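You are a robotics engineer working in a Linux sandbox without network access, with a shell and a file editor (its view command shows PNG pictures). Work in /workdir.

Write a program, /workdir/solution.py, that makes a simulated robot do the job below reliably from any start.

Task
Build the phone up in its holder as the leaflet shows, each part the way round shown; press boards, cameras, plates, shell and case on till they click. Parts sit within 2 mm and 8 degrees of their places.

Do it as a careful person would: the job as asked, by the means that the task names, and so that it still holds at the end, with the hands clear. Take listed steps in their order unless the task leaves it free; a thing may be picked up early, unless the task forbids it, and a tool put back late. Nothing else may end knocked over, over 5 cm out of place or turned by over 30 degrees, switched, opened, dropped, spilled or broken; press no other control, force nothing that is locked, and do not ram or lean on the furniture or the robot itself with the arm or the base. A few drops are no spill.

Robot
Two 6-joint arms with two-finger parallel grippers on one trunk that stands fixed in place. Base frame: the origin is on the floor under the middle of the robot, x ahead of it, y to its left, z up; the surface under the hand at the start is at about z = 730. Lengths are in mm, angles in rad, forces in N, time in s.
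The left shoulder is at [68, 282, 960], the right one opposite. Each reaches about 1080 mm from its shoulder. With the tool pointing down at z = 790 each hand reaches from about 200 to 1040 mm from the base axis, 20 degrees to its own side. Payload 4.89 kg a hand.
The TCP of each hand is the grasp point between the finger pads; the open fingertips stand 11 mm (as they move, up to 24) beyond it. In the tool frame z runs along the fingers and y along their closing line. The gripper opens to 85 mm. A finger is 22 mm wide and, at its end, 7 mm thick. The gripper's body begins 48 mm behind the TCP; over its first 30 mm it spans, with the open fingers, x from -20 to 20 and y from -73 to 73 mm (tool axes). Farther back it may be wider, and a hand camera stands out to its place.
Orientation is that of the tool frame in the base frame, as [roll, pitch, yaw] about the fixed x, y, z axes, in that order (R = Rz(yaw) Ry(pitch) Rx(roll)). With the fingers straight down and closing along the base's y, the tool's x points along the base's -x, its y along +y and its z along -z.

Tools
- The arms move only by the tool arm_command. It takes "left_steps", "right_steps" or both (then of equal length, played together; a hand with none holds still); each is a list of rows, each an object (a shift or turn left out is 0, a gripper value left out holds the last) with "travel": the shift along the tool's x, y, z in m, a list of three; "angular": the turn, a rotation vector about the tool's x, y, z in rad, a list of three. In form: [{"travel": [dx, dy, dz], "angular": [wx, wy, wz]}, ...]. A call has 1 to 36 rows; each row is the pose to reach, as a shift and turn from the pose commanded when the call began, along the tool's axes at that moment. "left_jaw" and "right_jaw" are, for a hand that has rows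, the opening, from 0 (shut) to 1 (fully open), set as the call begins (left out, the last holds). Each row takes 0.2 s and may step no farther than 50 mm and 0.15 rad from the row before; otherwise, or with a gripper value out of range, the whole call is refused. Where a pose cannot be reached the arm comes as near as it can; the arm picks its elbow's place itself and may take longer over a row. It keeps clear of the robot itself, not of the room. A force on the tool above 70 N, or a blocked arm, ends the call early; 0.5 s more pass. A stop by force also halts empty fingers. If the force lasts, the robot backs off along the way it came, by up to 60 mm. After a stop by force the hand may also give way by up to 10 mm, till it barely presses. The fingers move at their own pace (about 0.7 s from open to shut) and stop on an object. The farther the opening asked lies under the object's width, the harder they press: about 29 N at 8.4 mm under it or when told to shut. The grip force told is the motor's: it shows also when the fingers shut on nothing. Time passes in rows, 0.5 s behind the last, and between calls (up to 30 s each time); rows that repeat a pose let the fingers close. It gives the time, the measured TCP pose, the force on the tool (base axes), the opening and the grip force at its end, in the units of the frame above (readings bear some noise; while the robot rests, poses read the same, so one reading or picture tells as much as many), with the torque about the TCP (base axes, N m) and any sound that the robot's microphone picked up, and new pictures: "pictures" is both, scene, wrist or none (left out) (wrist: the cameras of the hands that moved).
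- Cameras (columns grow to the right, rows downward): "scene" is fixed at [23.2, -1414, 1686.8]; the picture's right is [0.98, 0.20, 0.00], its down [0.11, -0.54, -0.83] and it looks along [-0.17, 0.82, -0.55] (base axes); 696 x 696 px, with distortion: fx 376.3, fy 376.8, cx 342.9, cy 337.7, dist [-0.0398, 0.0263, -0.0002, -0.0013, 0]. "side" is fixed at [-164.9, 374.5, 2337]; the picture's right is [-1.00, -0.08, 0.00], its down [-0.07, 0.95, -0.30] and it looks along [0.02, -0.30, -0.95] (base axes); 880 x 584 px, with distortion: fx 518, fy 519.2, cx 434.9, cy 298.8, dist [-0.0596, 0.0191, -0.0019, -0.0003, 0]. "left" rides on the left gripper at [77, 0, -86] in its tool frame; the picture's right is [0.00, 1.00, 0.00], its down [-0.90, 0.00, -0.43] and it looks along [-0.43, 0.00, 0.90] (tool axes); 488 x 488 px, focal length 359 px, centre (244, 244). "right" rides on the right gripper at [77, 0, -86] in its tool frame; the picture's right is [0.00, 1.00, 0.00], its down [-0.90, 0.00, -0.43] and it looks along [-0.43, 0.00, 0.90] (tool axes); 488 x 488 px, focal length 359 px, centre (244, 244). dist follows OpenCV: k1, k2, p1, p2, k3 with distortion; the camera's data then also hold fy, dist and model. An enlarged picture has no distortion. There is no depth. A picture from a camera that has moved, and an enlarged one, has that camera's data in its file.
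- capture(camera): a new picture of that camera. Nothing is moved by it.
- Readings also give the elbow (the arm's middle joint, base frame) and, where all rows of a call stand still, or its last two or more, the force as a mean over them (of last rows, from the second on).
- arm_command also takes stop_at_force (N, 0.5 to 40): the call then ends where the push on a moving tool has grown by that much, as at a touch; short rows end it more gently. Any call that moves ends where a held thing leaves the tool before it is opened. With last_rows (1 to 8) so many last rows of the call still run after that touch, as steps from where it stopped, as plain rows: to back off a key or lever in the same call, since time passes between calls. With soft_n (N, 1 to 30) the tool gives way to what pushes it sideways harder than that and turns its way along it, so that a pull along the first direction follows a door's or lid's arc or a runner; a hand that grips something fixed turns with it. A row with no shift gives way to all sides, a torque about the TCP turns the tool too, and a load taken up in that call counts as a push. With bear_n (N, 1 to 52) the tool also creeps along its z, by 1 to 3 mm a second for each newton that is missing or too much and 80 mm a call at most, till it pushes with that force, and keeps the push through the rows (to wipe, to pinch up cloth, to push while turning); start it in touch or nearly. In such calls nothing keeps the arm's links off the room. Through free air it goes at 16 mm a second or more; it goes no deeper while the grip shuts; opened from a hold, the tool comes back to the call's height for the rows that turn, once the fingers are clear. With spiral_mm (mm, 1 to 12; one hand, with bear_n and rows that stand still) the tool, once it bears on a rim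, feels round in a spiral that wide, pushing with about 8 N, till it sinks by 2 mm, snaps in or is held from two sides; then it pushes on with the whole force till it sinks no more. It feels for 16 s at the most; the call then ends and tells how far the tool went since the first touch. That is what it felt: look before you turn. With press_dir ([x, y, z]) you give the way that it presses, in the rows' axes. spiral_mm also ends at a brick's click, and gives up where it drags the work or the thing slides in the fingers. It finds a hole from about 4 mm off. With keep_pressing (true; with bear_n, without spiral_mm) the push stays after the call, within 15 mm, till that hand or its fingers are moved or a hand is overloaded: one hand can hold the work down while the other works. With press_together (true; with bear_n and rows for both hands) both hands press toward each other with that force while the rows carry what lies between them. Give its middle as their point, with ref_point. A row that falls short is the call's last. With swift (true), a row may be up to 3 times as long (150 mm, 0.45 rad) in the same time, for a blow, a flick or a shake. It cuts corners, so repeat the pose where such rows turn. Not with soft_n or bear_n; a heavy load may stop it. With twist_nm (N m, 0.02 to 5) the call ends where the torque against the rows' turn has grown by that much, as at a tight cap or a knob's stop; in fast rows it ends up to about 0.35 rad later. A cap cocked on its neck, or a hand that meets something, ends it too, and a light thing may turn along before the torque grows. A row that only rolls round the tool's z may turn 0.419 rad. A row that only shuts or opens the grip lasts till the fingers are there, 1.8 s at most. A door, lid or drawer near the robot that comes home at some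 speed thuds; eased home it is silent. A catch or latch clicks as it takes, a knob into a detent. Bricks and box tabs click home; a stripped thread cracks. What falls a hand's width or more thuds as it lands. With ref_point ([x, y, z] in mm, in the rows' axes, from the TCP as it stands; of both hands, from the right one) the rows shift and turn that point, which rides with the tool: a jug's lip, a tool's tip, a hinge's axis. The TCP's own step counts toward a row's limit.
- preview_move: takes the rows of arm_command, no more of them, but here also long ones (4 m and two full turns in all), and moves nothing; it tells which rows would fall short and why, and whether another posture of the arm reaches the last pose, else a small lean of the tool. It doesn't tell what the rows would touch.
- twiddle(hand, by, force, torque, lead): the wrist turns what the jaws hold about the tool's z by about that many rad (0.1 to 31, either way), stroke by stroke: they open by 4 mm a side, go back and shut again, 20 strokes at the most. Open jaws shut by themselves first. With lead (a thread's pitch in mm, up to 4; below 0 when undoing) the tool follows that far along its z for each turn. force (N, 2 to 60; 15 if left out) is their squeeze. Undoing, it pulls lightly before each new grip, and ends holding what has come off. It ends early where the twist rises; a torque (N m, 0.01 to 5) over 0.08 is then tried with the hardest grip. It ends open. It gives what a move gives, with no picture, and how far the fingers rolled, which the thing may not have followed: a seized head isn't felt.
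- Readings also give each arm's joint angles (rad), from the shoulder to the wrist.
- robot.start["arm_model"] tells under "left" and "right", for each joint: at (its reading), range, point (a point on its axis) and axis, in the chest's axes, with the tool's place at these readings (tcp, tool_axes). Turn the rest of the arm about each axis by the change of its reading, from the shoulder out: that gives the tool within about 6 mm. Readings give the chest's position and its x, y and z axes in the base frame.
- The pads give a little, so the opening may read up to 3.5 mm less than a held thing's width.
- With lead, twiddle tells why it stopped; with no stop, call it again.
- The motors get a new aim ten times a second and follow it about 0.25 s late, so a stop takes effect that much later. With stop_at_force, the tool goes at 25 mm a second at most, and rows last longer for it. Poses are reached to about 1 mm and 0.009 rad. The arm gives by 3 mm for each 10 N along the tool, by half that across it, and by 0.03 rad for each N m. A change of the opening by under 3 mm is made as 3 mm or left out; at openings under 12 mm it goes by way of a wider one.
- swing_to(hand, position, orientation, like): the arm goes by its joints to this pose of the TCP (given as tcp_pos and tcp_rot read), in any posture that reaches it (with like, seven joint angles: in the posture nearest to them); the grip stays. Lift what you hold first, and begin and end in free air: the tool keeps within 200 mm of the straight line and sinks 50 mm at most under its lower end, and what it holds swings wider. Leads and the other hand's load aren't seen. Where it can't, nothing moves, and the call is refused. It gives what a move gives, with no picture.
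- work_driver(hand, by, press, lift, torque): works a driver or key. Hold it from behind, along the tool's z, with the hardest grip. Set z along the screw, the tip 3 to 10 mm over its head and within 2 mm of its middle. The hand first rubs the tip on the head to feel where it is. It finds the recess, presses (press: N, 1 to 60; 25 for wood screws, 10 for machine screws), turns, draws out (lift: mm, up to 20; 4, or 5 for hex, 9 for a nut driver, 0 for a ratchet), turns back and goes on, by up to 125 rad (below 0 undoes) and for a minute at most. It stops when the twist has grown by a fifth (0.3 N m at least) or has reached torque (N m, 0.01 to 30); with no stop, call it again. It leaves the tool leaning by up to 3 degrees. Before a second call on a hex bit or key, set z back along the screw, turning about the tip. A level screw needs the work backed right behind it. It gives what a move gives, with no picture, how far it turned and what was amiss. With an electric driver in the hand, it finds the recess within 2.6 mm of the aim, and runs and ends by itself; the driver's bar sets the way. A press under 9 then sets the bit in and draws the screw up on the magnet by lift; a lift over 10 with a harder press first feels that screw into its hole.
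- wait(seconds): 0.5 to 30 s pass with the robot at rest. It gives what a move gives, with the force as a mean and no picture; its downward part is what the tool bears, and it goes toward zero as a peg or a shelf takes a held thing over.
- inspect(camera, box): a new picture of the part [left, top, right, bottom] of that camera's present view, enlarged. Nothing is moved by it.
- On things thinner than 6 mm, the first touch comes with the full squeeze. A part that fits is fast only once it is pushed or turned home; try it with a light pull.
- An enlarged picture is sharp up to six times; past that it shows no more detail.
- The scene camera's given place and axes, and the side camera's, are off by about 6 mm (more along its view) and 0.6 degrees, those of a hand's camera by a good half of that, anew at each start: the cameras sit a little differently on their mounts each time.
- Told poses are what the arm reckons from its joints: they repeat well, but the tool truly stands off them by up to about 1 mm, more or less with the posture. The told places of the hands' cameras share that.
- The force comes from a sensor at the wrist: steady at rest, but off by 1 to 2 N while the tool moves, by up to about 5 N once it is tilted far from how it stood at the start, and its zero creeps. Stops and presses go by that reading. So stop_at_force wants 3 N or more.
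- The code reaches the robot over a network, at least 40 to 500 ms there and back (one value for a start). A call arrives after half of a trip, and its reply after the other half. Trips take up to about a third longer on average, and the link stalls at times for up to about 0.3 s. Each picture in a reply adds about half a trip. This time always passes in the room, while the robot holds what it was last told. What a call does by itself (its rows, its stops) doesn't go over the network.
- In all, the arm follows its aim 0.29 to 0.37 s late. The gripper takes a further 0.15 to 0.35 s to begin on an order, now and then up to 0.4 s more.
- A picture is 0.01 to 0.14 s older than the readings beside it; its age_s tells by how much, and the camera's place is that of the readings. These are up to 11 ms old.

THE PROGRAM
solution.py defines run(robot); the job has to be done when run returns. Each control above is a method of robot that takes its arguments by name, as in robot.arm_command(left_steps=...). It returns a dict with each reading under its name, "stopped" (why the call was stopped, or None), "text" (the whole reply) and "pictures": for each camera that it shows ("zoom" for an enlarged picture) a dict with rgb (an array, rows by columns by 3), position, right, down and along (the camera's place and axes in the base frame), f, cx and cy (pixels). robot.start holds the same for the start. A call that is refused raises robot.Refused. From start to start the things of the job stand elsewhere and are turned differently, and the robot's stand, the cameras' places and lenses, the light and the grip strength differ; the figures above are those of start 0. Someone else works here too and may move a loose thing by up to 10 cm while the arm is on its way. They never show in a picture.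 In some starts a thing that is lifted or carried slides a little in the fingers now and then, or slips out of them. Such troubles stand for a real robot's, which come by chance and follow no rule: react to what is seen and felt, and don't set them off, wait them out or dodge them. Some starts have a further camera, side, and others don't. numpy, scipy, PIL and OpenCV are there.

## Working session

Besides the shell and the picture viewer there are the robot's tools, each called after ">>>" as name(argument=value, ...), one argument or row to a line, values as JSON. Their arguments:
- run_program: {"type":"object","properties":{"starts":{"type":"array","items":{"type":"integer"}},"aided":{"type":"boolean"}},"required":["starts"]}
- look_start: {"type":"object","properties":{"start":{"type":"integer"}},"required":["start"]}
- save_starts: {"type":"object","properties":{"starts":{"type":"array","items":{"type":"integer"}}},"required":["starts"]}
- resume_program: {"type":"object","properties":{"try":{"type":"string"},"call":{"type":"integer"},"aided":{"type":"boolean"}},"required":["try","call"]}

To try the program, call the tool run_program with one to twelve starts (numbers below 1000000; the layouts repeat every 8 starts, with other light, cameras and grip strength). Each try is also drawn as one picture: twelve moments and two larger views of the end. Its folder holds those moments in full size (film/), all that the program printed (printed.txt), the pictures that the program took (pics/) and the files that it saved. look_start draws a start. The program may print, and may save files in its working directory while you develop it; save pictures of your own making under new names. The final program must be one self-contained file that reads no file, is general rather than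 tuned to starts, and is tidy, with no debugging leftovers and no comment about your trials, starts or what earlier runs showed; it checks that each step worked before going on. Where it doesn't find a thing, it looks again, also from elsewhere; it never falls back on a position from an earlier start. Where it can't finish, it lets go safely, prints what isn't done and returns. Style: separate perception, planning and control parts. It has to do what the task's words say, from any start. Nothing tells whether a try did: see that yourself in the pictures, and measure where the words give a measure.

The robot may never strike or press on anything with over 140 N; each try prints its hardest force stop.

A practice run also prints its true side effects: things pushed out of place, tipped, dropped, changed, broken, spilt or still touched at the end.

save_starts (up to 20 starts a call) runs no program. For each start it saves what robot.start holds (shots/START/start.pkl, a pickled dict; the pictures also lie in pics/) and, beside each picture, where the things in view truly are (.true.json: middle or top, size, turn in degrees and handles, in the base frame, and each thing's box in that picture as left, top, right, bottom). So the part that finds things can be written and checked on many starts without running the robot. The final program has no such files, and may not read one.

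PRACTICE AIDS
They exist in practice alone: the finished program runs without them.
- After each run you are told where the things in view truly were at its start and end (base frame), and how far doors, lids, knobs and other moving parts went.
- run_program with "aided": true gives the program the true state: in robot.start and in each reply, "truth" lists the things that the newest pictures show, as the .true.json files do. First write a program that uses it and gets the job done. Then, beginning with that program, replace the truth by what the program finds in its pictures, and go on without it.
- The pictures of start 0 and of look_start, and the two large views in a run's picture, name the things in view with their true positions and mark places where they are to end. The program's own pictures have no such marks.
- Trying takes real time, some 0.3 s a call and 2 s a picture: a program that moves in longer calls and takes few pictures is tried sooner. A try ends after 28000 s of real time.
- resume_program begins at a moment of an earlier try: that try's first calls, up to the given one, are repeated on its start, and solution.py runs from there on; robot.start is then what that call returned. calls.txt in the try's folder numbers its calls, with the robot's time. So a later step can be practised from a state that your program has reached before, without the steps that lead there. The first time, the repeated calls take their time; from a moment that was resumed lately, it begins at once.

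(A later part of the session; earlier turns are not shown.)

```bash
cd /workdir && cat dev/src/20_perception.py
```

```text
# ======================================================================================
# Perception
# ======================================================================================

def rounded_rectangle(sx, sy, radius):
    if radius <= 0:
        return np.array([[sx, sy], [-sx, sy], [-sx, -sy], [sx, -sy]]) / 2
    arcs = [np.array([a * (sx / 2 - radius), b * (sy / 2 - radius)])
            + radius * np.array([np.cos(t), np.sin(t)])
            for k, (a, b) in enumerate(((1, 1), (-1, 1), (-1, -1), (1, -1)))
            for t in (k + np.linspace(0, 1, 6)) * np.pi / 2]
    return np.array(arcs)


def prism_hull(p):
    rings = []
    for a in (0.0, np.pi / 4, np.pi / 2) if p.fillet else (0.0,):
        inset, rise = p.fillet * (1 - np.cos(a)), p.fillet * (1 - np.sin(a))
        ring = rounded_rectangle(p.sx - 2 * inset, p.sy - 2 * inset, max(p.corner, p.fillet) - inset) + (p.x, p.y)
        rings += [np.c_[ring, np.full(len(ring), z)] for z in (p.z0 + rise, p.z1 - rise)]
    return np.vstack(rings)


def prism_edges(p, spacing):
    """Points on a prism's edges: place, direction, both faces' normals, outward direction, radius."""
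    corner = max(p.corner - p.fillet, 0.0)
    hx, hy = p.sx / 2 - p.fillet - corner, p.sy / 2 - p.fillet - corner
    z0, z1 = p.z0 + p.fillet, p.z1 - p.fillet
    centre, rim, rows = np.array([p.x, p.y, 0.0]), [], []

    def spread(length, least):
        count = max(least, round(length / spacing))
        return (np.arange(count) + 0.5) / count

    for k in range(4):
        n = turn(EZ, k * np.pi / 2)[:3, 0]
        t = np.cross(EZ, n)
        depth, half = (hx, hy) if k % 2 == 0 else (hy, hx)
        pivot = centre + depth * n + half * t
        if half > 0.9:
            rim += [(centre + (depth + corner) * n + (2 * u - 1) * (half - 0.3) * t, n) for u in spread(2 * half, 2)]
        if corner > 0:
            for a in spread(corner * np.pi / 2, 1) * np.pi / 2:
                m = np.cos(a) * n + np.sin(a) * t
                rim.append((pivot + corner * m, m))
        elif z1 - z0 > 2.5:
            rows += [(pivot + (z0 + u * (z1 - z0)) * EZ, EZ, n, t, n + t) for u in spread(z1 - z0, 2)]
    for point, n in rim:
        t = np.cross(EZ, n)
        if p.z0 == p.z1:
            rows.append((point + p.z1 * EZ, t, EZ, -EZ, n))
        else:
            rows += [(point + z1 * EZ, t, EZ, n, n + EZ), (point + z0 * EZ, t, -EZ, n, n - EZ)]
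    return np.array(rows).reshape(-1, 5, 3)


class Shape:
    """A thing's looks: which edges and colours a camera sees of it."""

    def __init__(self, prisms):
        self.prisms = prisms
        self.hulls = [prism_hull(p) for p in prisms]
        points = np.vstack(self.hulls)
        self.low, self.high = points.min(0), points.max(0)
        self.size, self.middle = self.high - self.low, (self.low + self.high) / 2
        self.radius = norm(self.size) / 2
        self.corners = box_corners(self.low, self.high)
        spacing = np.clip(self.radius / 14, 0.9, 2.5)
        found = [(k, prism_edges(p, spacing)) for k, p in enumerate(prisms) if p.traced]
        self.edges = np.concatenate([rows for _, rows in found])
        self.owner = np.concatenate([np.full(len(rows), k + 1) for k, rows in found])
        self.fillet = np.array([0.0] + [p.fillet for p in prisms])[self.owner]
        self.tints = tint(np.array([(0, 0, 0)] + [p.colour for p in prisms], np.float32))

    def paint(self, view, T):
        """A label image of the thing in that view: each pixel's prism, counted from 1."""
        eye = apply(inv(T), view.eye)
        labels = np.zeros(view.rgb.shape[:2], np.uint8)
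        order = range(len(self.prisms))
        if eye[2] < self.prisms[0].z1:
            order = [k for k in reversed(order) if self.prisms[k].z1 > self.prisms[k].z0]
        for k in order:
            hull = cv2.convexHull(np.round(view.project(apply(T, self.hulls[k])) * 16).astype(np.int32))
            cv2.fillConvexPoly(labels, hull, k + 1, shift=4)
        return labels

    def outline(self, view, T, labels=None):
        """The visible edge points and their outward directions (own frame), and their indices."""
        place, along, first, second, out = self.edges.transpose(1, 0, 2)
        sight = unit(place - apply(inv(T), view.eye))
        across = unit(np.cross(along, sight))
        across *= np.sign((across * out).sum(1))[:, None]
        points = place + self.fillet[:, None] * across
        keep = (((first * sight).sum(1) < 0) != ((second * sight).sum(1) < 0)) & (np.abs((along * sight).sum(1)) < 0.9)
        labels = self.paint(view, T) if labels is None else labels
        pixels = view.project(apply(T, points))
        step = 2 * unit(view.project(apply(T, points + 0.1 * across)) - pixels)
        behind = pick_pixels(labels, pixels + step)
        keep &= pick_pixels(labels, pixels - step) == self.owner
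        keep &= (behind != self.owner) & np.any(self.tints[behind] != self.tints[self.owner], axis=1)
        keep &= pick_pixels(view.clear, pixels) > 0
        keep &= (first[:, 2] > 0.5) | (apply(T, points)[:, 2] > view.rim)
        return points[keep], along[keep], np.flatnonzero(keep)


def pick_pixels(image, pixels):
    """The image's values at these pixels; 0 outside."""
    u, v = np.round(pixels).astype(int).T
    inside = (u >= 0) & (v >= 0) & (u < image.shape[1]) & (v < image.shape[0])
    return image[v * inside, u * inside] * inside


OPPONENT = np.array([[1, 1, 1], [4, -4, 0], [2.4, 2.4, -4.8]], np.float32)
DARK_FLOOR = 45
VIEW_SLACK = 0.3


def tint(rgb):
    """Colour as log brightness and two hues that hardly depend on the light."""
    channels = rgb @ OPPONENT.T
    total = channels[..., :1] + DARK_FLOOR
    return np.concatenate([np.log(total), channels[..., 1:] / total], -1)


def told_pose(picture):
    u, _, v = np.linalg.svd(np.array([picture['right'], picture['down'], picture['along']], float).T)
    return pose(picture['position'], u @ v)


class View:
    """A hand camera's picture, with the camera's nominal pose and how it sits off that."""

    def __init__(self, picture, nominal, mount):
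        self.rgb, self.nominal = np.asarray(picture['rgb']), nominal
        self.f = float(picture['f'])
        self.centre = np.array([picture['cx'], picture['cy']], float) - 0.5
        self.tint = tint(self.rgb.astype(np.float32))
        self.channels = self.rgb.astype(np.float32) @ OPPONENT.T
        self.clear = np.zeros(self.rgb.shape[:2], np.uint8)
        self.clear[4:-4, 4:-4] = 1
        self.rim = -np.inf      # under this height, walls hide a thing's sides
        self.fields = {}
        spots = np.mgrid[20:len(self.rgb) - 20:24, 20:len(self.rgb) - 20:24].reshape(2, -1).T
        self.grain = np.median(edge_profiles(self, spots, np.tile([1.0, 0.0], (len(spots), 1)), 2)[1])
        self.remount(mount)

    def remount(self, mount):
        self.pose = self.nominal @ mount
        self.eye, self.inverse = self.pose[:3, 3], inv(self.pose)

    def project(self, points):
        q = apply(self.inverse, points)
        return q[..., :2] / np.maximum(q[..., 2:], 1.0) * self.f + self.centre

    def ray(self, pixel):
        return unit(self.pose[:3, :3] @ np.r_[(pixel - self.centre) / self.f, 1.0])

    def ground(self, pixel, z):
        ray = self.ray(np.asarray(pixel, float))
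        return self.eye + ray * (z - self.eye[2]) / ray[2]

    def scale(self, point):
        """Pixels per mm at that point."""
        return self.f / max(apply(self.inverse, point)[2], 1.0)

    def hide(self, points):
        """Leaves out what lies behind the convex body with these corners."""
        cv2.fillConvexPoly(self.clear, cv2.convexHull(np.round(self.project(points)).astype(np.int32)), 0)

    def unhidden(self):
        twin = copy.copy(self)
        twin.clear = np.pad(np.ones_like(self.clear[4:-4, 4:-4]), 4)
        return twin

    def field(self, step):
        """Edge direction (as a doubled angle) and tint on a grid of that many pixels."""
        if step not in self.fields:
            smooth = cv2.GaussianBlur(self.tint, (0, 0), max(0.8, 0.4 * step))
            gx, gy = (cv2.Sobel(smooth, cv2.CV_32F, *d, scale=max(2, step) / 8) for d in ((1, 0), (0, 1)))
            double = np.dstack([(gx * gx - gy * gy).sum(2), (2 * gx * gy).sum(2)])
            double /= (gx * gx + gy * gy).sum(2)[..., None] + 0.07 ** 2
            double = cv2.GaussianBlur(double, (0, 0), 0.5 * step)
            self.fields[step] = np.ascontiguousarray(np.dstack([double, smooth])[::step, ::step].transpose(2, 0, 1))
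        return self.fields[step]


def tint_agreement(seen, expected):
    """1 where the tints (first axis) are alike, falling to 0."""
    gap = ((seen[0] - expected[0]) / 0.9) ** 2 + ((seen[1] - expected[1]) ** 2 + (seen[2] - expected[2]) ** 2) / 0.55 ** 2
    return np.exp(-gap)


def face_samples(shape, view, labels, count=48):
    """Pixels inside the thing's faces, with the tint to expect and a weight that favours small faces."""
    x, y, w, h = cv2.boundingRect(labels)
    patch = cv2.copyMakeBorder(labels[y:y + h, x:x + w], 1, 1, 1, 1, cv2.BORDER_CONSTANT) if w else labels[:1, :1] * 0
    square = np.ones((3, 3), np.uint8)
    v, u = np.nonzero((patch > 0) & (cv2.erode(patch, square) == cv2.dilate(patch, square)))
    pixels, tints = np.c_[u + x - 1, v + y - 1], shape.tints[patch[v, u]]
    visible = pick_pixels(view.clear, pixels) > 0
    pixels, tints = pixels[visible], tints[visible]
    if len(pixels) < 4:
        return np.zeros((0, 2)), np.zeros((0, 3))
    _, group, sizes = np.unique(tints[:, 0], return_inverse=True, return_counts=True)
    order = np.argsort(group, kind='stable')
    weight = np.cumsum(sizes[group[order]] ** -0.5)
    chosen = order[np.searchsorted(weight, (np.arange(count) + 0.5) / count * weight[-1])]
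    return pixels[chosen], tints[chosen]


def match_map(shape, view, T, reach, step):
    """How well the thing, posed so, matches the picture at each shift of up to reach grid steps."""
    labels = shape.paint(view, T)
    points, along, _ = shape.outline(view, T, labels)
    inner, tints = face_samples(shape, view, labels)
    if len(points) < 8 or not len(inner):
        return np.zeros((2 * reach + 1,) * 2)
    few = slice(None, None, len(points) // 90 + 1)
    pixels = view.project(apply(T, points[few]))
    tx, ty = unit(view.project(apply(T, points[few] + 0.1 * along[few])) - pixels).T
    key = (step, reach)
    if key not in view.fields:
        padded = np.pad(view.field(step), ((0, 0), (reach, reach + 1), (reach, reach + 1)))
        view.fields[key] = np.lib.stride_tricks.sliding_window_view(padded, (2 * reach + 1,) * 2, axis=(1, 2))
    windows = view.fields[key]
    u, v = np.round(pixels / step).astype(int).T
    edges = np.tensordot(np.array([ty * ty - tx * tx, -2 * tx * ty], np.float32), windows[:2, v, u], 2) / len(u)
    u, v = np.round(inner / step).astype(int).T
    return edges + tint_agreement(windows[2:, v, u], tints.T[..., None, None]).mean(0)


def best_shift(shape, view, T, reach_mm, cell_mm):
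    """The best match near T: its score and the pixel where the thing's middle then lies."""
    middle = apply(T, shape.middle)
    scale = view.scale(middle)
    step = max(1, round(cell_mm * scale))
    reach = int(np.ceil(reach_mm * scale / step))
    scores = match_map(shape, view, T, reach, step)
    v, u = np.unravel_index(scores.argmax(), scores.shape)
    return scores[v, u], view.project(middle) + (np.array([u, v]) - reach) * step


def edge_profiles(view, pixels, normals, reach):
    """Edge strength across each model edge, at steps of half a pixel."""
    offsets = np.arange(-reach - 3, reach + 3.01, 0.5)
    along = np.c_[normals[:, 1], -normals[:, 0]]
    profile = 0
    for side in (-2.0, -0.7, 0.7, 2.0):
        at = ((pixels + side * along)[:, None] + offsets[:, None] * normals[:, None]).astype(np.float32)
        profile = profile + cv2.remap(view.channels, at[..., 0], at[..., 1], cv2.INTER_LINEAR,
                                      borderMode=cv2.BORDER_REPLICATE) / 4
    slope = norm(2 * gaussian_filter1d(profile, 2.0, axis=1, order=1) * (1, 0.7, 0.7), axis=2)
    slope /= profile[..., 0].mean(1, keepdims=True) + DARK_FLOOR
    return offsets[5:-5], slope[:, 5:-5]


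def trace(shape, view, T, reach):
    """Matches the model's edge points to the picture's edges within reach pixels.

    Gives the points (own frame), the pixels found, the edges' normals and a weight from 0 to 1.
    """
    points, along, _ = shape.outline(view, T)
    if not len(points):
        return points, np.zeros((0, 2)), np.zeros((0, 2)), np.zeros(0)
    pixels = view.project(apply(T, points))
    tangent = unit(view.project(apply(T, points + 0.1 * along)) - pixels)
    normals = np.c_[-tangent[:, 1], tangent[:, 0]]
    offsets, slope = edge_profiles(view, pixels, normals, np.ceil(reach))
    left, mid, right = slope[:, :-2], slope[:, 1:-1], slope[:, 2:]
    strength = mid ** 3 / (mid ** 3 + (0.012 + 2.5 * view.grain) ** 3) * ((mid >= left) & (mid > right))
    best = (strength * mid ** 0.4 * np.exp(-(offsets[1:-1] / reach) ** 2)).argmax(1)
    at = np.arange(len(best)), best
    bend = np.minimum(left[at] - 2 * mid[at] + right[at], -1e-9)
    offset = offsets[1:-1][best] + np.clip(0.25 * (left[at] - right[at]) / bend, -0.5, 0.5)
    return points, pixels + offset[:, None] * normals, normals, strength[at]


class Sighting(namedtuple('Sighting', 'pose edges markings colour')):
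    """A fitted pose, and how far the pictures bear out all its edges, those on its top, and its colours."""

    def score(self):
        return self.edges + 0.5 * self.colour

    def merit(self):
        """The score for choosing between lies: a bare side matches more easily than the marked top."""
        return self.colour * (self.edges + min(self.markings, 0.6) * (tilt(self.pose) < rad(50)))


def refine(shape, views, T, reaches=(8, 5, 3, 2), prior=None):
    """Moves T till the model's edges lie on the pictures' edges.

    Each view may be off by a little, as the arm's readings are. The prior is a pose and a
    6 x 6 weight matrix for deviations from it, in the thing's frame.
    """
    count = len(views)
    slack = np.zeros((count, 3))
    for reach in reaches:
        traced = [trace(shape, view, shift(*d) @ T, reach) for view, d in zip(views, slack)]
        for _ in range(3):
            H = np.diag([0.5] * 3 + [0.5 * shape.radius ** 2] * 3 + [VIEW_SLACK ** -2] * 3 * count)
            g = np.r_[np.zeros(6), -slack.ravel() / VIEW_SLACK ** 2]
            for k, (view, (points, found, normals, weight)) in enumerate(zip(views, traced)):
                own = shift(*slack[k]) @ T
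                q = apply(view.inverse @ own, points)
                miss = ((found - view.project(apply(own, points))) * normals).sum(1)
                pull = np.c_[normals, -(normals * q[:, :2]).sum(1) / q[:, 2]] * view.f / q[:, 2:] @ view.inverse[:3, :3]
                J = np.zeros((len(points), len(g)))
                J[:, :3], J[:, 6 + 3 * k:9 + 3 * k] = pull @ T[:3, :3], pull * (count > 1)
                J[:, 3:6] = np.cross(points, J[:, :3])
                w = 0.3 * weight / (1 + (miss / (0.35 * reach)) ** 2)
                H, g = H + (J.T * w) @ J, g + J.T @ (w * miss)
            if prior is not None:
                H[:6, :6] += prior[1]
                g[:6] += prior[1] @ untwist(inv(T) @ prior[0])
            step = np.linalg.solve(H, g)
            T, slack = T @ twist(step), slack + step[6:].reshape(-1, 3)
    return Sighting(T, *support(shape, views, [shift(*d) @ T for d in slack]))


def support(shape, views, poses):
    """From 0 to 1: the share of all edges and of the markings' edges that show, and how alike the colours are."""
    edges, marked, tints, kinds = [], [], [], []
    for view, T in zip(views, poses):
        labels = shape.paint(view, T)
        points, found, _, weight = trace(shape, view, T, 2)
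        edges.append(weight * np.exp(-(norm(found - view.project(apply(T, points)), axis=1) / 1.5) ** 2))
        marked.append(shape.owner[shape.outline(view, T, labels)[2]] > 1)
        pixels, expected = face_samples(shape, view, labels, 120)
        u, v = pixels.astype(int).T
        tints.append(tint_agreement(view.tint[v, u].T, expected.T))
        kinds.append(expected[:, 0])
    edges, marked, tints, kinds = (np.concatenate(values) for values in (edges, marked, tints, kinds))
    colour = np.prod([tints[kinds == kind].mean() ** (kinds == kind).mean() for kind in np.unique(kinds)]) if len(kinds) else 0.0
    return edges.sum() / max(len(edges), 12), edges[marked].sum() / max(marked.sum(), 12), colour


def meeting_point(views, pixels):
    """The point nearest to the rays through these pixels, and by how much they miss it."""
    across = [np.eye(3) - np.outer(r, r) for r in (v.ray(p) for v, p in zip(views, pixels))]
    point = np.linalg.solve(sum(across), sum(A @ v.eye for A, v in zip(across, views)))
    return point, max(norm(A @ (point - v.eye)) for A, v in zip(across, views))


def centred(shape, T, point):
    """T shifted so that the thing's middle lies at that point."""
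    return placed(T, point - T[:3, :3] @ shape.middle)


def best_matches(shape, view, guesses, reach_mm, cell_mm):
    """Each guess shifted across the view to where it matches best: scores and poses, the best first."""
    matches = []
    for T in guesses:
        score, pixel = best_shift(shape, view, T, reach_mm, cell_mm)
        distance = norm(apply(T, shape.middle) - view.eye)
        matches.append((score, centred(shape, T, view.eye + distance * view.ray(pixel))))
    return sorted(matches, key=lambda match: -match[0])


def leanings(shape, T, turns, tilts):
    """T turned about the vertical and leant to eight sides, about the thing's middle."""
    leans = [np.eye(4)] + [turn((np.cos(a), np.sin(a), 0), t) for t in tilts for a in np.arange(8) * np.pi / 4]
    middle = apply(T, shape.middle)
    return [centred(shape, turn(EZ, heading_of(T) + a) @ lean @ turn(EZ, -heading_of(T)) @ T, middle)
            for a in turns for lean in leans]


def heading_of(T):
    """The heading of the first of the thing's axes that lies about level."""
    k = 0 if abs(T[2, 0]) < 0.8 else 1
    return np.arctan2(T[1, k], T[0, k])


def stereo_fit(shape, views, guesses, reach_mm=9, keep=5):
    """The pose that fits two or more close views best, starting from these guesses."""
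    cell = np.clip(shape.radius / 35, 0.35, 1.0)
    matches = []
    for T in guesses:
        scores, pixels = zip(*(best_shift(shape, view, T, reach_mm, cell) for view in views))
        point, miss = meeting_point(views, pixels)
        matches.append((np.mean(scores) - 0.1 * max(miss - cell, 0), centred(shape, T, point)))
    matches.sort(key=lambda match: -match[0])
    return max((refine(shape, views, T, (10, 7, 5, 3, 2)) for _, T in matches[:keep]), key=Sighting.score)


SHAPES = {name: Shape(prisms) for name, prisms in LOOKS.items()}


def calibrate(views, chassis):
    """How the camera sits on its mount, and the chassis's pose, from views of the empty chassis."""
    shape, fits = SHAPES['chassis'], []
    middle = apply(chassis, shape.middle)
    for view in views:
        guesses = [shift(*(deeper * unit(middle - view.eye))) @ chassis for deeper in range(-24, 25, 4)]
        fits.append(refine(shape, [view], best_matches(shape, view, guesses, 14, 0.6)[0][1], (4, 3, 2)))
    mount = np.zeros(6)
    for _ in range(2):
        traced = [trace(shape, view, fit.pose, 2) for view, fit in zip(views, fits)]

        def misses(x):
            rows = [mount_weight * x[:6], [300 * x[9], 300 * x[10]]]
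            for k, (view, (points, found, normals, weight)) in enumerate(zip(views, traced)):
                wobble = x[12 + 6 * k:18 + 6 * k]
                view.remount(twist(x[:6]) @ twist(wobble))
                miss = ((view.project(apply(chassis @ twist(x[6:12]), points)) - found) * normals).sum(1)
                rows += [miss * weight, wobble_weight * wobble]
            return np.concatenate(rows)

        mount_weight, wobble_weight = np.array([0.15, 0.15, 0.05, 80, 80, 80]), np.repeat([3, 1200], 3)
        size = np.tile(np.repeat([1, 0.01], 3), 2 + len(views))
        x = least_squares(misses, np.r_[mount, np.zeros(6 + 6 * len(views))], x_scale=size, loss='soft_l1').x
        misses(x)
        mount, chassis = x[:6], levelled(chassis @ twist(x[6:12]))
        fits = [refine(shape, [view], chassis, (3, 2)) for view in views]
    quality = min(fit.edges for fit in fits)
    for view in views:
        view.remount(twist(mount))
    return twist(mount), chassis, quality
```

```bash
cd /workdir && cat dev/src/25_finding.py
```

```text
TUMBLED = [turn(EX, np.pi), turn(EX, np.pi / 2), turn(EY, np.pi / 2)]


def scan(shape, view, z, rests, headings, cell_mm, count):
    """The best matches anywhere in a picture from above: scores and poses, with the middle at height z."""
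    middle = view.ground(view.centre, z)
    step = max(1, round(cell_mm * view.scale(middle)))
    reach = len(view.rgb) // (2 * step)
    guesses = [centred(shape, turn(EZ, a) @ rest, middle) for rest in rests for a in headings]
    maps = np.array([match_map(shape, view.unhidden(), T, reach, step) for T in guesses])
    grid = np.stack(np.meshgrid(*[np.arange(-reach, reach + 1)] * 2), -1).reshape(-1, 2) * step + view.centre
    best, found = maps.max(0) * pick_pixels(view.clear, grid).reshape(maps.shape[1:]), []
    for _ in range(count):
        v, u = np.unravel_index(best.argmax(), best.shape)
        point = view.ground(view.centre + (np.array([u, v]) - reach) * step, z)
        found.append((best[v, u], centred(shape, guesses[maps[:, v, u].argmax()], point)))
        cv2.circle(best, (int(u), int(v)), int(max(shape.radius, 8) / cell_mm), -9, -1)
    return found


def stiffness(T, frame, shifts, turns):
    """A prior at T that allows these deviations (mm and rad) along the axes of frame."""
    R = np.kron(np.eye(2), frame[:3, :3].T @ T[:3, :3])
    return T, R.T @ np.diag(1 / np.square(np.r_[shifts, turns])) @ R


def refine_flat(name, views, T):
    """The pose of a large level thing that lies at about T and at that height."""
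    return levelled(refine(SHAPES[name], views, T, (12, 8, 5, 3), stiffness(T, np.eye(4), (50, 50, 0.1), (1e-3, 1e-3, 1))).pose)


def find_flat(name, view, z, headings, cell_mm):
    """A large level thing at about height z, from one picture from above."""
    shape = SHAPES[name]
    score, T = scan(shape, view, z + shape.middle[2], [np.eye(4)], headings, cell_mm, 1)[0]
    return score, refine_flat(name, [view], T)


def distant_shape(part):
    return SHAPES.get(part.name + ' from afar', SHAPES[part.name])


def glimpse(shape, view, T):
    """A part's pose from one distant picture, which tells little of its height."""
    reaches = (4, 3, 2) if shape.radius < 30 else (9, 6, 4, 2)
    sighting = refine(shape, [view], T, reaches, stiffness(T, np.eye(4), (20, 20, 3), (0.15, 0.15, 1)))
    shown = view.clear[shape.paint(view, sighting.pose) > 0]
    return sighting._replace(edges=sighting.edges * shown.sum() / max(shown.size, 1))


def search(part, view, z):
    """Where the part may lie in a picture from above, the likeliest first."""
    shape, sightings = distant_shape(part), []
    cell = np.clip(shape.radius / 14, 1.1, 3.5)
    headings = np.arange(0, 2 * np.pi / part.ways - 0.01, rad(15 if shape.radius < 30 else 7.5))
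    spots = scan(shape, view, z + shape.middle[2], [np.eye(4)], headings, cell, 6)
    if part.tumbles:
        spots += scan(shape, view, z + shape.middle[2], TUMBLED, headings, cell, 3)
    for _, T in spots:
        guesses = leanings(shape, T, rad([-5, 0, 5]), rad([24 if shape.radius < 30 else 8]))
        sightings += [max((glimpse(shape, view, G) for _, G in best_matches(shape, view, guesses, 3 * cell, cell / 2)[:3]),
                          key=Sighting.merit)]
    return sorted(sightings, key=Sighting.merit, reverse=True)


def sort_out(parts, view, z, known):
    """Poses for as many of the parts as a picture from above shows; known holds where they were last seen."""
    found = {}

    def claim(part, sighting):
        shape = SHAPES[part.name]
        free = pick_pixels(view.clear, view.project(apply(sighting.pose, [shape.middle])))[0]
        if part not in found and free and sighting.score() > 0.85:
            found[part] = sighting.pose
            view.hide(apply(sighting.pose, shape.corners))

    parts = sorted(parts, key=lambda part: -SHAPES[part.name].radius)
    for part in parts:
        if part in known:
            sighting = glimpse(distant_shape(part), view, known[part])
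            if sighting.markings > 0.3 or sighting.edges > 0.85:
                claim(part, sighting)
    for part in parts:
        if part not in found and not part.tumbles:
            claim(part, search(part, view, z)[0])
    rivals = [(part, sighting) for part in parts if part not in found and part.tumbles for sighting in search(part, view, z)]
    for rival in sorted(rivals, key=lambda rival: -rival[1].merit()):
        claim(*rival)
    return found


def measure(part, views, T):
    """The part's pose from close views, however it leans or lies."""
    shape = SHAPES[part.name]
    middle = apply(T, shape.middle)
    rests = [levelled(T)]
    if part.tumbles:
        rests += [levelled(T) @ turn(axis, k * np.pi / 2) for axis, k in ((EX, 1), (EX, 2), (EX, 3), (EY, 1), (EY, 3))]
    fits = []
    for rest in (centred(shape, rest, middle) for rest in rests):
        free = stereo_fit(shape, views, [T] * (not fits) + leanings(shape, rest, [0], rad([14, 27])), keep=2 if fits else 5)
        flat = centred(shape, levelled(free.pose), apply(free.pose, shape.middle))
        level = refine(shape, views, flat, (8, 5, 3, 2), stiffness(flat, np.eye(4), (9, 9, 9), (1e-4, 1e-4, 1)))
        fits.append(level if level.score() > free.score() - 0.06 else free)
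    return max(fits, key=Sighting.merit)


def in_place(part, views, T):
    """How well close views bear out that the part lies level at T, or a little proud of it."""
    shape = SHAPES[part.name]
    pixels = [best_shift(shape, view, T @ shift(z=0.7), 1.6, 0.2)[1] for view in views]
    starts = [centred(shape, T, meeting_point(views, pixels)[0]), T, T @ shift(z=1.5)]
    prior = stiffness(T, T, (2 if part is SIM else 0.6, 0.6, 1.5), (0.015, 0.08 if part is SIM else 0.015, 0.03))
    return max((refine(shape, views, G, (9, 6, 4, 2), prior) for G in starts), key=Sighting.score)


def slot_filled(view, mouth):
    """Whether the SIM slot, with its middle at mouth, is closed: an open one is darker than the wall around it."""
    heights = np.arange(-2.4, 2.5, 0.2)
    slot, wall = (np.array([np.median(pick_pixels(view.channels[..., 0], view.project(apply(mouth, [(0, y, z) for y in span]))))
                            for z in heights]) for span in (np.arange(-5, 5.1), np.arange(-19, -9.9)))
    print('  slot %.2f' % np.convolve(slot / np.maximum(wall, 1), np.ones(7) / 7, 'valid').min())
    return np.convolve(slot / np.maximum(wall, 1), np.ones(7) / 7, 'valid').min() > 0.6


def find_fingers(view, tips, opening):
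    """How far the fingertips stand beside the tip frame, along its x and y, from a picture of them."""
    shape = Shape([mark(side * (opening / 2 + offset), 20, width, 40, 0, colour) for side in (1, -1)
                   for offset, width, colour in ((0.82, 1.65, DARK), (4.22, 5.15, GREY))])
    front = pose((PAD_HALF_WIDTH, 0, 0), np.c_[-EY, -EZ, EX])
    fits = []
    for x in np.arange(-2, 2.1, 0.8):
        for y in np.arange(-2, 2.1, 0.8):
            T = tips @ shift(x, y) @ front
            fits.append(refine(shape, [view], T, (7, 4, 2), stiffness(T, tips, (2, 2, 0.01), (0.01, 0.01, 0.01))))
    best = max(fits, key=lambda fit: fit.edges)
    return (inv(tips) @ best.pose @ inv(front))[:2, 3] if best.edges > 0.5 else np.zeros(2)


def follow(part, view, T, tool):
    """The pose of a part that lies at about T, from the picture taken just before gripping it."""
    shape = SHAPES[part.name]
    near = best_matches(shape, view, [T], 5, 0.4)[0][1]
    prior = stiffness(T, tool, (5, 5, 0.15), (0.02, 0.02, 0.1))
    return refine(shape, [view], near, (10, 6, 4, 3), prior)


def as_gripped(part, view, T, tool):
    """The pose of a part that has just been gripped at about T, and a copy of its shape with the edges as seen there."""
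    shape = SHAPES[part.name]
    starts = [shift(*(x * tool[:3, 0])) @ T for x in (0, -0.8, 0.8)] + [best_matches(shape, view, [T], 2, 0.2)[0][1]]
    prior = stiffness(T, tool, (1.5, 1, 0.3), (0.02, 0.03, 0.02))
    sighting = max((refine(shape, [view], G, (10, 6, 4, 3), prior) for G in starts), key=Sighting.score)
    for angle in rad([-22, -11, 11, 22]):
        G = centred(shape, turn(tool[:3, 0], angle) @ T, apply(sighting.pose, shape.middle))
        rolled = refine(shape, [view], G, (10, 6, 4, 3), stiffness(G, tool, (1.5, 1, 0.6), (0.15, 0.03, 0.02)))
        sighting = rolled if rolled.edges > sighting.edges + 0.1 else sighting
    index = shape.outline(view, sighting.pose)[2]
    points, found, _, weight = trace(shape, view, sighting.pose, 4)
    seen = apply(view.inverse @ sighting.pose, points)
    seen[:, :2] = (found - view.centre) / view.f * seen[:, 2:]
    imprint, clear = copy.copy(shape), weight > 0.7
    imprint.edges, imprint.owner, imprint.fillet = (rows[index[clear]] for rows in (shape.edges, shape.owner, shape.fillet))
    imprint.edges[:, 0] += (apply(inv(sighting.pose) @ view.pose, seen) - points)[clear]
    return sighting, imprint


def in_hand(imprint, view, T, tool):
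    """The pose of a held part that was last known at T; it may have slid or swivelled between the pads."""
    still = refine(imprint, [view], T, (6, 4, 3), stiffness(T, tool, (1, 1, 0.3), (0.02, 0.03, 0.02)))
    if still.edges > 0.8:
        return still._replace(pose=T)
    middle = apply(T, imprint.middle)
    guesses = [centred(imprint, turn(tool[:3, 1], a) @ T, middle - d * EZ)
               for a in rad([0, -7, 7, -15, 15, -25, 25]) for d in (0, 1.5, 3, 6)]
    prior = stiffness(T, tool, (2, 1, 3), (0.02, 0.2, 0.02))
    slid = max((refine(imprint, [view], G, (10, 6, 4, 3, 2), prior)
                for _, G in best_matches(imprint, view, guesses, 8, np.clip(imprint.radius / 40, 0.3, 1))[:4]), key=Sighting.score)
    return slid if slid.edges > still.edges + 0.12 else still._replace(pose=T)
```

```bash
cd /workdir && cat dev/src/30_planning.py dev/src/40_control.py
```

```text
# ======================================================================================
# Planning
# ======================================================================================
# A solid is a box, held as the 4 x 4 matrix that maps the cube from -1 to 1 onto it.
# The tip frame has the tool's axes and its origin midway between the ends of the fingers.

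BITE = 3.5              # how far the pads should reach below a part's upper edge
MAX_YAW, MAX_TILT = rad(125), rad(52)
CUBE = box_corners((-1, -1, -1), (1, 1, 1))

Grasp = namedtuple('Grasp', 'tips width bite slack way')
Grasp.__doc__ = "The tip frame in the part's frame, width and depth gripped, the play of each open finger, the way out."
Plan = namedtuple('Plan', 'cost grasp goal')


def finger_length(opening):
    """How far the fingertips stand beyond the TCP: they swing on links of 57 mm."""
    return 24.1 - 57 + np.sqrt(57 ** 2 - ((opening - 11) / 2) ** 2)


def upright(yaw=0.0, pitch=0.0):
    """The tool pointing down, leant forwards and then turned about the vertical, in degrees."""
    return turn(EZ, rad(yaw)) @ turn(EY, rad(pitch) + np.pi)


def viewpoint(point, orientation, distance, camera):
    """The tool pose of that orientation at which its camera looks at the point from that distance."""
    turned = orientation @ camera
    return placed(turned, point - distance * turned[:3, 2]) @ inv(camera)


def solid(x0, x1, y0, y1, z0, z1):
    return pose(((x0 + x1) / 2, (y0 + y1) / 2, (z0 + z1) / 2), np.diag([x1 - x0, y1 - y0, z1 - z0]) / 2)


def part_solids(part):
    shape = SHAPES[part.name]
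    return np.array([solid(p.x - p.sx / 2, p.x + p.sx / 2, p.y - p.sy / 2, p.y + p.sy / 2, p.z0, p.z1 + 0.7 * (p.corner * 2 == p.sx))
                     for p in shape.prisms if p.z1 > p.z0])


def hand_solids(width, slack=0.0):
    """The fingers, swept from that width to their open place, then palm, camera and wrist; in the tip frame."""
    inner, outer = width / 2, width / 2 + slack + PAD_THICKNESS
    fingers = [solid(-half, half, *sorted((s * inner, s * (outer + back))), -72, -start)
               for s in (1, -1) for half, back, start in ((PAD_HALF_WIDTH, 0, 0), (8, 7.3, 5.5))]
    palm = 65 + 0.12 * width
    return np.array(fingers + [solid(-22, 22, -palm, palm, -110, -50), solid(55, 100, -25, 25, -150, -100),
                               solid(-48, 48, -48, 48, -330, -100)])


def grown(solids, sideways, upwards):
    """The solids made larger by a margin to the sides and above."""
    solids = np.array(solids)
    edges = solids[:, :3, :3]
    lengths = norm(edges, axis=1, keepdims=True)
    edges *= 1 + np.where(np.abs(edges[:, 2:]) > 0.7 * lengths, upwards, sideways) / lengths
    return solids


def corners_of(solids):
    return np.vstack([apply(S, CUBE) for S in solids])


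def headroom(moving, fixed, way=EZ, offsets=((0, 0, 0),)):
    """For each offset of the moving solids: how far they must go along way to be clear of the fixed ones for good."""
    a, b = (s.reshape(-1, 3, 4) for s in np.broadcast_arrays(moving[:, None, :3], fixed[None, :, :3]))
    ea, eb = (unit(s[..., :3].swapaxes(1, 2)) for s in (a, b))
    axes = np.concatenate([ea, eb, np.cross(ea[:, :, None], eb[:, None]).reshape(-1, 9, 3)], 1)
    axes = unit(np.where(norm(axes, axis=2, keepdims=True) < 1e-3, way, axes))
    axes *= np.where(axes @ way < 0, -1, 1)[..., None]
    reach = (np.abs(axes @ a[..., :3]).sum(2) + np.abs(axes @ b[..., :3]).sum(2))[..., None]
    gap, moves = axes @ (a - b)[..., 3:], axes @ np.transpose(offsets)
    rate = np.maximum(axes @ way, 1e-6)[..., None]
    enter, leave = ((-reach - gap - moves) / rate).max(1), ((reach - gap - moves) / rate).min(1)
    return np.where(enter < leave, leave, -np.inf).max(0)


def near(solids, point, distance):
    """Those of the solids that come within that distance of the point."""
    inside = np.clip(np.einsum('kij,j->ki', inv(solids), np.r_[point, 1]), -1, 1)
    return solids[norm(np.einsum('kij,kj->ki', solids, inside)[:, :3] - point, axis=1) < distance]


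def up_axis(T):
    """The axis of the thing's own frame that points most nearly upwards."""
    k = np.argmax(np.abs(T[2, :3]))
    return np.eye(3)[k] * np.sign(T[2, k])


def best_way_round(part, T, frame):
    """Of the poses that look the same as T, the one that is turned least from frame."""
    alike = [T @ turn(EZ, 2 * np.pi * k / part.ways) for k in range(part.ways)]
    return min(alike, key=lambda other: angle_between(other, frame))


def posture_cost(tool, bench):
    """How awkward the tool's orientation is; infinite where it shouldn't be used."""
    own = inv(bench) @ tool
    lean, yaw = np.arccos(np.clip(-own[2, 2], -1, 1)), abs(np.arctan2(-own[0, 1], own[1, 1]))
    return 1.5 * lean + 1.5 * lean ** 2 + 0.2 * yaw if lean < MAX_TILT and yaw < MAX_YAW else np.inf


def grasp_families(part, T):
    """For each closing direction and pitch: the tips' orientation and places (part's frame), width, bites and costs."""
    body = part_solids(part)[0]
    half, up = np.diag(body)[:3], up_axis(T)
    wanted = BITE if half[2] < 5 else 2 * BITE
    for closing in np.vstack([np.eye(3), -np.eye(3)]):
        width = 2 * half @ np.abs(closing)
        if closing @ up or not 4 < width < WIDEST - 10:
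            continue
        along = np.cross(up, closing)
        length, top = 2 * half @ np.abs(along), body[:3, 3] + up * half
        span = min(length / 2 + 7, 14)
        offsets, depths = (g.reshape(-1, 1) for g in np.meshgrid(np.arange(-span, span + 0.1, 0.7), np.arange(-6, wanted + 1.5, 0.35)))
        places = top + offsets * along - depths * up
        spots = np.linspace(-0.5, 0.5, 41) * min(length, 60)
        for pitch in rad([0, -12, 12, -25, 25, -40, 40, -50, 50]):
            R = pose(rotation=np.c_[along, closing, -up]) @ turn(EY, pitch)
            edge = (top + spots[:, None] * along - places[:, None]) @ R[:3, :3]
            inside = np.minimum(2 * (PAD_HALF_WIDTH - np.abs(edge[..., 0])), -edge[..., 2])
            bite = np.clip(inside / wanted, 0, 1)
            covered = bite.mean(1) * min(length, 60)
            hold = np.minimum(covered / min(length, 12), bite.max(1))
            off_centre = np.abs(bite @ spots) / np.maximum(bite.sum(1), 1e-6)
            cost = 12 * (1 - hold) ** 1.5 + 0.1 * off_centre + 0.02 * np.abs(offsets[:, 0]) + 0.1 * np.abs(inside.max(1) - wanted - 0.5)
            good = (hold > 0.14) & (inside.max(1) < 9)
            yield R, places[good], width, inside.max(1)[good], cost[good]


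def plan_handling(part, T, goals, bench, obstacles, guide, failed=()):
    """The best grasp of the part at T that can also set it down at one of the goals, or None.

    Up to the height guide above a goal, its walls lead a part that is let go.
    Grasps like the failed ones (tip frames, as they stood) cost more.
    """
    plans = []
    here = near(obstacles, T[:3, 3], 130)
    for R, places, width, bite, cost in grasp_families(part, T):
        if not len(places) or not np.isfinite(posture_cost(T @ R, bench)):
            continue
        closing = T[:3, :3] @ R[:3, 1]
        way = unit(EZ - closing[2] * closing)
        cost = cost + posture_cost(T @ R, bench)
        for other in (other for other in failed if angle_between(T @ R, other) < rad(7)):
            cost += 2.5 * np.exp(-norm(apply(T, places) - other[:3, 3], axis=1) / 12)
        slack, crowding = np.zeros(len(places)), np.full(len(places), np.inf)
        for play, margin, penalty in ((1.2, 0.4, 3.0), (1.7, 0.8, 1.2), (2.5, 1.3, 0.0)):
            hand = T @ R @ hand_solids(width, play)
            free = headroom(hand, grown(here, margin, 0.15 + margin / 4), way, places @ T[:3, :3].T) <= 0
            slack[free], crowding[free] = play, penalty
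        usable = np.isfinite(crowding)
        places, bite, slack, cost = places[usable], bite[usable], slack[usable], (cost + crowding)[usable]
        for goal, extra in goals if usable.any() else ():
            if not np.isfinite(posture_cost(goal @ R, bench)):
                continue
            drop = release_height(goal @ R, width, obstacles, places @ goal[:3, :3].T)
            total = cost + 0.5 * drop + 1.5 * np.maximum(drop - guide, 0) + posture_cost(goal @ R, bench) + extra
            total[drop > guide + (3 if guide else 0.6)] = np.inf
            k = total.argmin()
            plans.append(Plan(total[k], Grasp(placed(R, places[k]), width, bite[k], slack[k], way), goal))
    return min((plan for plan in plans if np.isfinite(plan.cost)), key=lambda plan: plan.cost, default=None)


def release_height(tips, width, obstacles, offsets=((0, 0, 0),), margin=0.8):
    """How far above that pose the fingers must stay so that they can open."""
    there = grown(near(obstacles, tips[:3, 3], 130), margin, 0.35)
    return np.maximum(headroom(tips @ hand_solids(width, 1.8), there, EZ, offsets), 0)


class Bench:
    """What one arm knows of the bench, in the terms of its own readings."""

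    def __init__(self, side, chassis, fitted):
        self.side, self.chassis, self.fitted = side, chassis, fitted
        self.tray = None
        self.loose = {}     # where the parts that aren't fitted were last known
        self.failed = []    # the tip frames of grasps that did not hold

    def height(self, level):
        return self.chassis[2, 3] + level

    def seat(self, part):
        return self.chassis @ shift(*part.seat)

    def stand(self, part):
        return self.tray @ shift(*part.stand, PEDESTAL - TRAY)

    def pedestal(self, part):
        x, y = SHAPES[part.name].size[:2] * PEDESTAL_SHARE / 2
        return self.stand(part) @ solid(-x, x, -y, y, MAT - PEDESTAL, 0)

    def over_chassis(self, point):
        return bool(np.all(np.abs(apply(inv(self.chassis), point)[:2]) < SHAPES['chassis'].size[:2] / 2))

    def blocks(self, table):
        return self.chassis @ np.array([solid(*row[:4], MAT, row[4]) for row in table])

    def supports(self):
        """The table, the holder, the tray and its pedestals."""
        x, y = SHAPES['tray'].size[:2] / 2
        fixed = [self.chassis @ solid(-500, 500, -600, 600, MAT - 30, MAT), self.tray @ solid(-x, x, -y, y, MAT - TRAY - 5, 0)]
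        return np.array([*fixed, *self.blocks(HOLDER_BLOCKS), *(self.pedestal(part) for part in PARTS if part.side == self.side)])

    def neighbours(self, but):
        """The loose parts, with room for what a distant picture leaves open."""
        return [S for part, T in self.loose.items() if part != but for S in grown(T @ part_solids(part), 1, 3)]

    def obstacles(self, but):
        """All that the hand must keep off, the unknown things behind and beside the work area included."""
        beyond = [shift(110, 0, MAT) @ turn(EY, rad(27)) @ solid(0, 300, -600, 600, 0, 400),
                  solid(-250, 200, 340, 600, MAT, 115), solid(-250, 200, -600, -340, MAT, 115)]
        fitted = [S for part in self.fitted if part != but for S in self.seat(part) @ part_solids(part)]
        return np.array([*self.supports(), *(self.chassis @ np.array(beyond)), *self.blocks(CHASSIS_BLOCKS), *fitted, *self.neighbours(but)])

    def can_lie(self, part, T):
        """Whether a part at T neither floats nor is sunk into what bears it."""
        solids = T @ part_solids(part)
        if self.over_chassis(apply(T, SHAPES[part.name].middle)) and corners_of(solids)[:, 2].min() < self.height(-1):
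            return False
        sunk = headroom(grown(solids[:1], -1.5, 0), self.supports())[0] > 2.5
        return not sunk and headroom(grown(solids, 1.5, 0), self.obstacles(part))[0] > -3

    def rested(self, part, T):
        """A measured pose, levelled if it is nearly level and set on what bears it if it nearly is."""
        shape = SHAPES[part.name]
        if angle_between(T, levelled(T)) < rad(4):
            T = centred(shape, levelled(T), apply(T, shape.middle))
            levels = (MAT, TRAY, PEDESTAL)
        else:
            levels = (MAT, TRAY)
        lowest = corners_of(T @ part_solids(part))[:, 2].min()
        bearing = [self.height(level) - lowest for level in levels]
        gap = min(bearing, key=abs)
        return shift(z=gap) @ T if abs(gap) < 1.4 else T

    def stands(self, part, lie, turning):
        """Poses on free pedestals where the part can wait, lying so, each with a cost.

        For turning it over, the fingers must be able to reach down beside the pedestal.
        """
        shape, options = SHAPES[part.name], []
        for owner in (other for other in PARTS if other.side == self.side):
            for quarter in range(4):
                T = turn(EZ, quarter * np.pi / 2) @ lie
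                size, room = np.abs(T[:3, :3]) @ shape.size, SHAPES[owner.name].size[:2] * PEDESTAL_SHARE
                T = centred(shape, self.stand(owner) @ T, apply(self.stand(owner), (0, 0, size[2] / 2)))
                others = np.array(self.neighbours(part) or [self.chassis @ solid(-1, 1, -1, 1, -1, 1)])
                if np.any(room < 0.3 * size[:2]) or headroom(grown(T @ part_solids(part), 4, 0), others)[0] > 0:
                    continue
                if turning and size[1] > room[1] + 2 and size[1] >= size[0] - 1:
                    options.append((T, owner.stand[0] / 30))
                elif not turning and np.all(room < size[:2] - 1):
                    options.append((T, 0.5 * (owner != part) + 4 * (quarter % (4 // part.ways) > 0) + owner.stand[0] / 300))
        return sorted(options, key=lambda option: option[1])[:6]

    def delivery(self, part):
        """Where the fingers bring the part: its seat, or for the SIM carrier the mouth of its slot."""
        return self.seat(part) @ shift(x=-SLOT_ENTRY * (part is SIM))

    def in_slot(self, T):
        """Whether the nose of the SIM carrier, at T, is inside its slot."""
        x, y, z = apply(inv(self.seat(SIM)) @ T, (SHAPES[SIM.name].high[0], 0, 0))
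        return x > SHAPES[SIM.name].low[0] and abs(y) < 2.5 and abs(z) < 2.5 and angle_between(T, self.chassis) < rad(14)

    def delivered(self, part, T):
        return self.in_slot(T) if part is SIM else self.is_at(T, self.seat(part), 1.6, 3.2, 7)

    def is_at(self, T, goal, sideways, proud, angle):
        off = (inv(goal) @ T)[:3, 3]
        return norm(off[:2]) < sideways and -1 < off[2] < proud and angle_between(T, goal) < rad(angle)

    def plan(self, part, T):
        """The next handling of the part: to its seat if a grasp allows that, else to a pedestal in a better lie."""
        obstacles = self.obstacles(part)

        def onward(start):
            return plan_handling(part, start, [(self.delivery(part), 0)], self.chassis, obstacles, part.guide, self.failed)

        def aside(goals):
            fresh = [(goal, cost) for goal, cost in goals if not self.is_at(T, goal, 3, 2, 10)]
            plan = plan_handling(part, T, fresh, self.chassis, obstacles, 0, self.failed)
            return plan if plan and plan.cost < 17 else None

        direct, stands = onward(T), self.stands(part, np.eye(4), False)[:4]
        later = [(goal, cost, onward(goal)) for goal, cost in stands]
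        least = min((plan.cost for _, _, plan in later if plan), default=np.inf)
        if direct and direct.cost < least + 1.2:
            return direct
        plan = aside([(goal, cost + plan.cost - least) for goal, cost, plan in later if plan])
        if plan or direct:
            return plan if plan and not (direct and direct.cost < least + 0.4 * plan.cost) else direct
        up, same = up_axis(T), pose(rotation=np.round((turn(EZ, -heading_of(levelled(T))) @ levelled(T))[:3, :3]))
        plan = aside(self.stands(part, turn(EX, np.pi / 2), True)) if up[2] < 0 else None
        return plan or aside(self.stands(part, same, up[2] < 1))


# ======================================================================================
# Control
# ======================================================================================

ARM_STIFFNESS = 2.7     # N/mm along the tool


class Trouble(Exception):
    """A step did not go as planned."""


def glide(start, end, step, angle=0.13):
    """Poses on the straight way from start to end, the end included."""
    x = untwist(inv(start) @ end)
    count = int(max(1, np.ceil(norm(x[:3]) / step - 1e-6), np.ceil(norm(x[3:]) / angle)))
    return [start @ twist(x * k / count) for k in range(1, count + 1)]


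def nearest_on_path(poses, T):
    """The pose on the path through these poses that lies nearest to T."""
    dense = poses[:1] + [P for A, B in zip(poses, poses[1:]) for P in glide(A, B, 0.1, 0.002)]
    return min(dense, key=lambda P: norm(P[:3, 3] - T[:3, 3]) + 20 * angle_between(P, T))


class Arm:
    """One arm with its gripper and camera."""

    def __init__(self, robot, side):
        self.robot, self.side = robot, side
        self.mount = np.eye(4)          # how the camera sits off its nominal pose
        self.stretch = np.zeros(3)      # how the fingertips sit off theirs, as that camera sees it
        self.load = np.zeros((0, 3))    # corners of what the hand holds, in the tool's frame
        self.clicks = 0
        self.read(robot.start)
        self.aim = self.tcp
        picture = robot.start['pictures'][side]
        self.camera = inv(self.tcp) @ told_pose(picture)
        self.focal, self.pixels = picture['f'], len(picture['rgb'])

    def read(self, reply):
        rotation = Rotation.from_euler('xyz', reply[self.side + '_tcp_rot']).as_matrix()
        self.tcp = pose(reply[self.side + '_tcp_pos'], rotation)
        self.force = np.array(reply[self.side + '_contact_force'], float)
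        self.opening = float(reply[self.side + '_opening'])
        self.stopped = reply['stopped']
        self.clicks += sum(line.startswith('heard') and ('snap' in line or 'click' in line)
                           for line in reply['text'].splitlines())

    def tips(self, opening):
        """The tip frame in the tool's frame."""
        return shift(*(self.stretch + finger_length(opening) * EZ))

    def play(self, poses, jaw=None, **options):
        """Runs through the poses; tells whether that went without a stop."""
        for first in range(0, len(poses), 36):
            batch = poses[first:first + 36]
            rows = [untwist(inv(self.aim) @ T) for T in batch]
            options[self.side + '_steps'] = [dict(travel=(x[:3] / 1000).tolist(), angular=x[3:].tolist()) for x in rows]
            if jaw is not None:
                options[self.side + '_jaw'] = float(np.clip(jaw / WIDEST, 0, 1))
            self.read(self.robot.arm_command(**options))
            if self.stopped:
                on_path = "row's line" in self.stopped
                self.aim = nearest_on_path([self.aim] + batch, self.tcp) if on_path else self.tcp
                return False
            self.aim = batch[-1]
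        return True

    def go(self, *targets, step=40.0, rest=1, **options):
        poses = [self.aim]
        for target in targets:
            poses += glide(poses[-1], target, step)
        return self.play(poses[1:] + poses[-1:] * rest, **options)

    def set_jaw(self, opening):
        self.go(self.aim, jaw=opening, rest=4)

    def above(self, T, height):
        """T, raised if need be so that fingers and load are above that height."""
        ends = apply(self.tips(11), box_corners((-PAD_HALF_WIDTH, -12 - self.opening / 2, 0), (PAD_HALF_WIDTH, 12 + self.opening / 2, 0)))
        return shift(z=max(0.0, height - apply(T, np.vstack([ends, self.load]))[:, 2].min())) @ T

    def travel(self, target, height, jaw=None):
        """Goes up to that height, across and down to the target."""
        step, angle = (20, 0.09) if len(self.load) else (45, 0.14)
        poses = [self.aim]
        start, end = self.above(self.aim, height), self.above(target, height)
        if start[2, 3] > self.aim[2, 3] + 0.5:
            poses += glide(self.aim, start, step / 2) + [start]
            if jaw is not None:
                self.play(poses[1:])
                poses = [self.aim]
        poses += [self.above(T, height) for T in glide(start, end, step, angle)]
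        if end[2, 3] > target[2, 3] + 0.5:
            poses += [end] + glide(end, target, step / 3)
        if self.play(poses[1:] + [target] * 2, jaw) and 2 < norm(self.tcp[:3, 3] - target[:3, 3]) < 20:
            self.go(target)
            self.aim = self.tcp
            self.go(target, step=5, rest=2)
        if self.stopped or norm(self.tcp[:3, 3] - target[:3, 3]) > 4:
            raise Trouble(f'the {self.side} arm did not get where it was sent ({self.stopped})')

    def trim(self, way=EZ):
        """Takes a step down in free air and corrects the aim by what the tool then reads sideways.

        The arm ignores changes of under a millimetre, so the correction comes with the next step.
        """
        self.go(shift(*(-2.2 * way)) @ self.aim, rest=2)
        miss = self.tcp[:3, 3] - self.aim[:3, 3]
        turned = twist(np.r_[0, 0, 0, 0.8 * untwist(inv(self.aim) @ self.tcp)[3:]])
        self.aim = shift(*(0.6 * (miss - (miss @ way) * way))) @ self.aim @ turned

    def lower(self, target, way=EZ, force=4):
        """Goes down along way to the target, or till it touches; gives the distance left."""
        last = shift(*(2.2 * way)) @ target
        if (self.aim[:3, 3] - last[:3, 3]) @ way < 1 or self.go(last, step=2.2, rest=0, stop_at_force=force):
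            self.go(target, step=3.3, rest=2)
        return (self.tcp[:3, 3] - target[:3, 3]) @ way

    def feel(self, target, force=3):
        """Creeps towards the target till it touches; tells whether it did."""
        return not self.go(target, step=1.0, rest=1, stop_at_force=force)

    def push(self, direction, force):
        """Pushes on what the tool touches with that force and draws back a little; gives how far it got."""
        start = self.aim
        self.go(shift(*(direction * force / 2)) @ start, step=1.2, rest=2, stop_at_force=force)
        reached = self.tcp
        self.go(shift(*(-2.5 * direction)) @ start, step=4)
        return reached

    def look(self, point=None, radius=None):
        """A picture; enlarged to a ball of that radius about the point, if these are given."""
        half = u = v = self.pixels // 2
        if point is not None:
            q = apply(inv(self.tcp @ self.camera @ self.mount), point)
            half = int(np.clip(self.focal * radius / q[2], self.pixels / 12 + 1, half))
            u, v = np.clip(q[:2] / q[2] * self.focal + u, half, self.pixels - half).astype(int).tolist()
        reply = self.robot.inspect(camera=self.side, box=[u - half, v - half, u + half, v + half])
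        if self.side + '_tcp_pos' in reply:
            self.read(reply)
        view = View(reply['pictures']['zoom'], self.tcp @ self.camera, self.mount)
        if self.opening > WIDEST - 3:
            for finger in (self.tcp @ self.tips(self.opening) @ hand_solids(self.opening - 2))[:4]:
                view.hide(apply(finger, CUBE))
        return view
```

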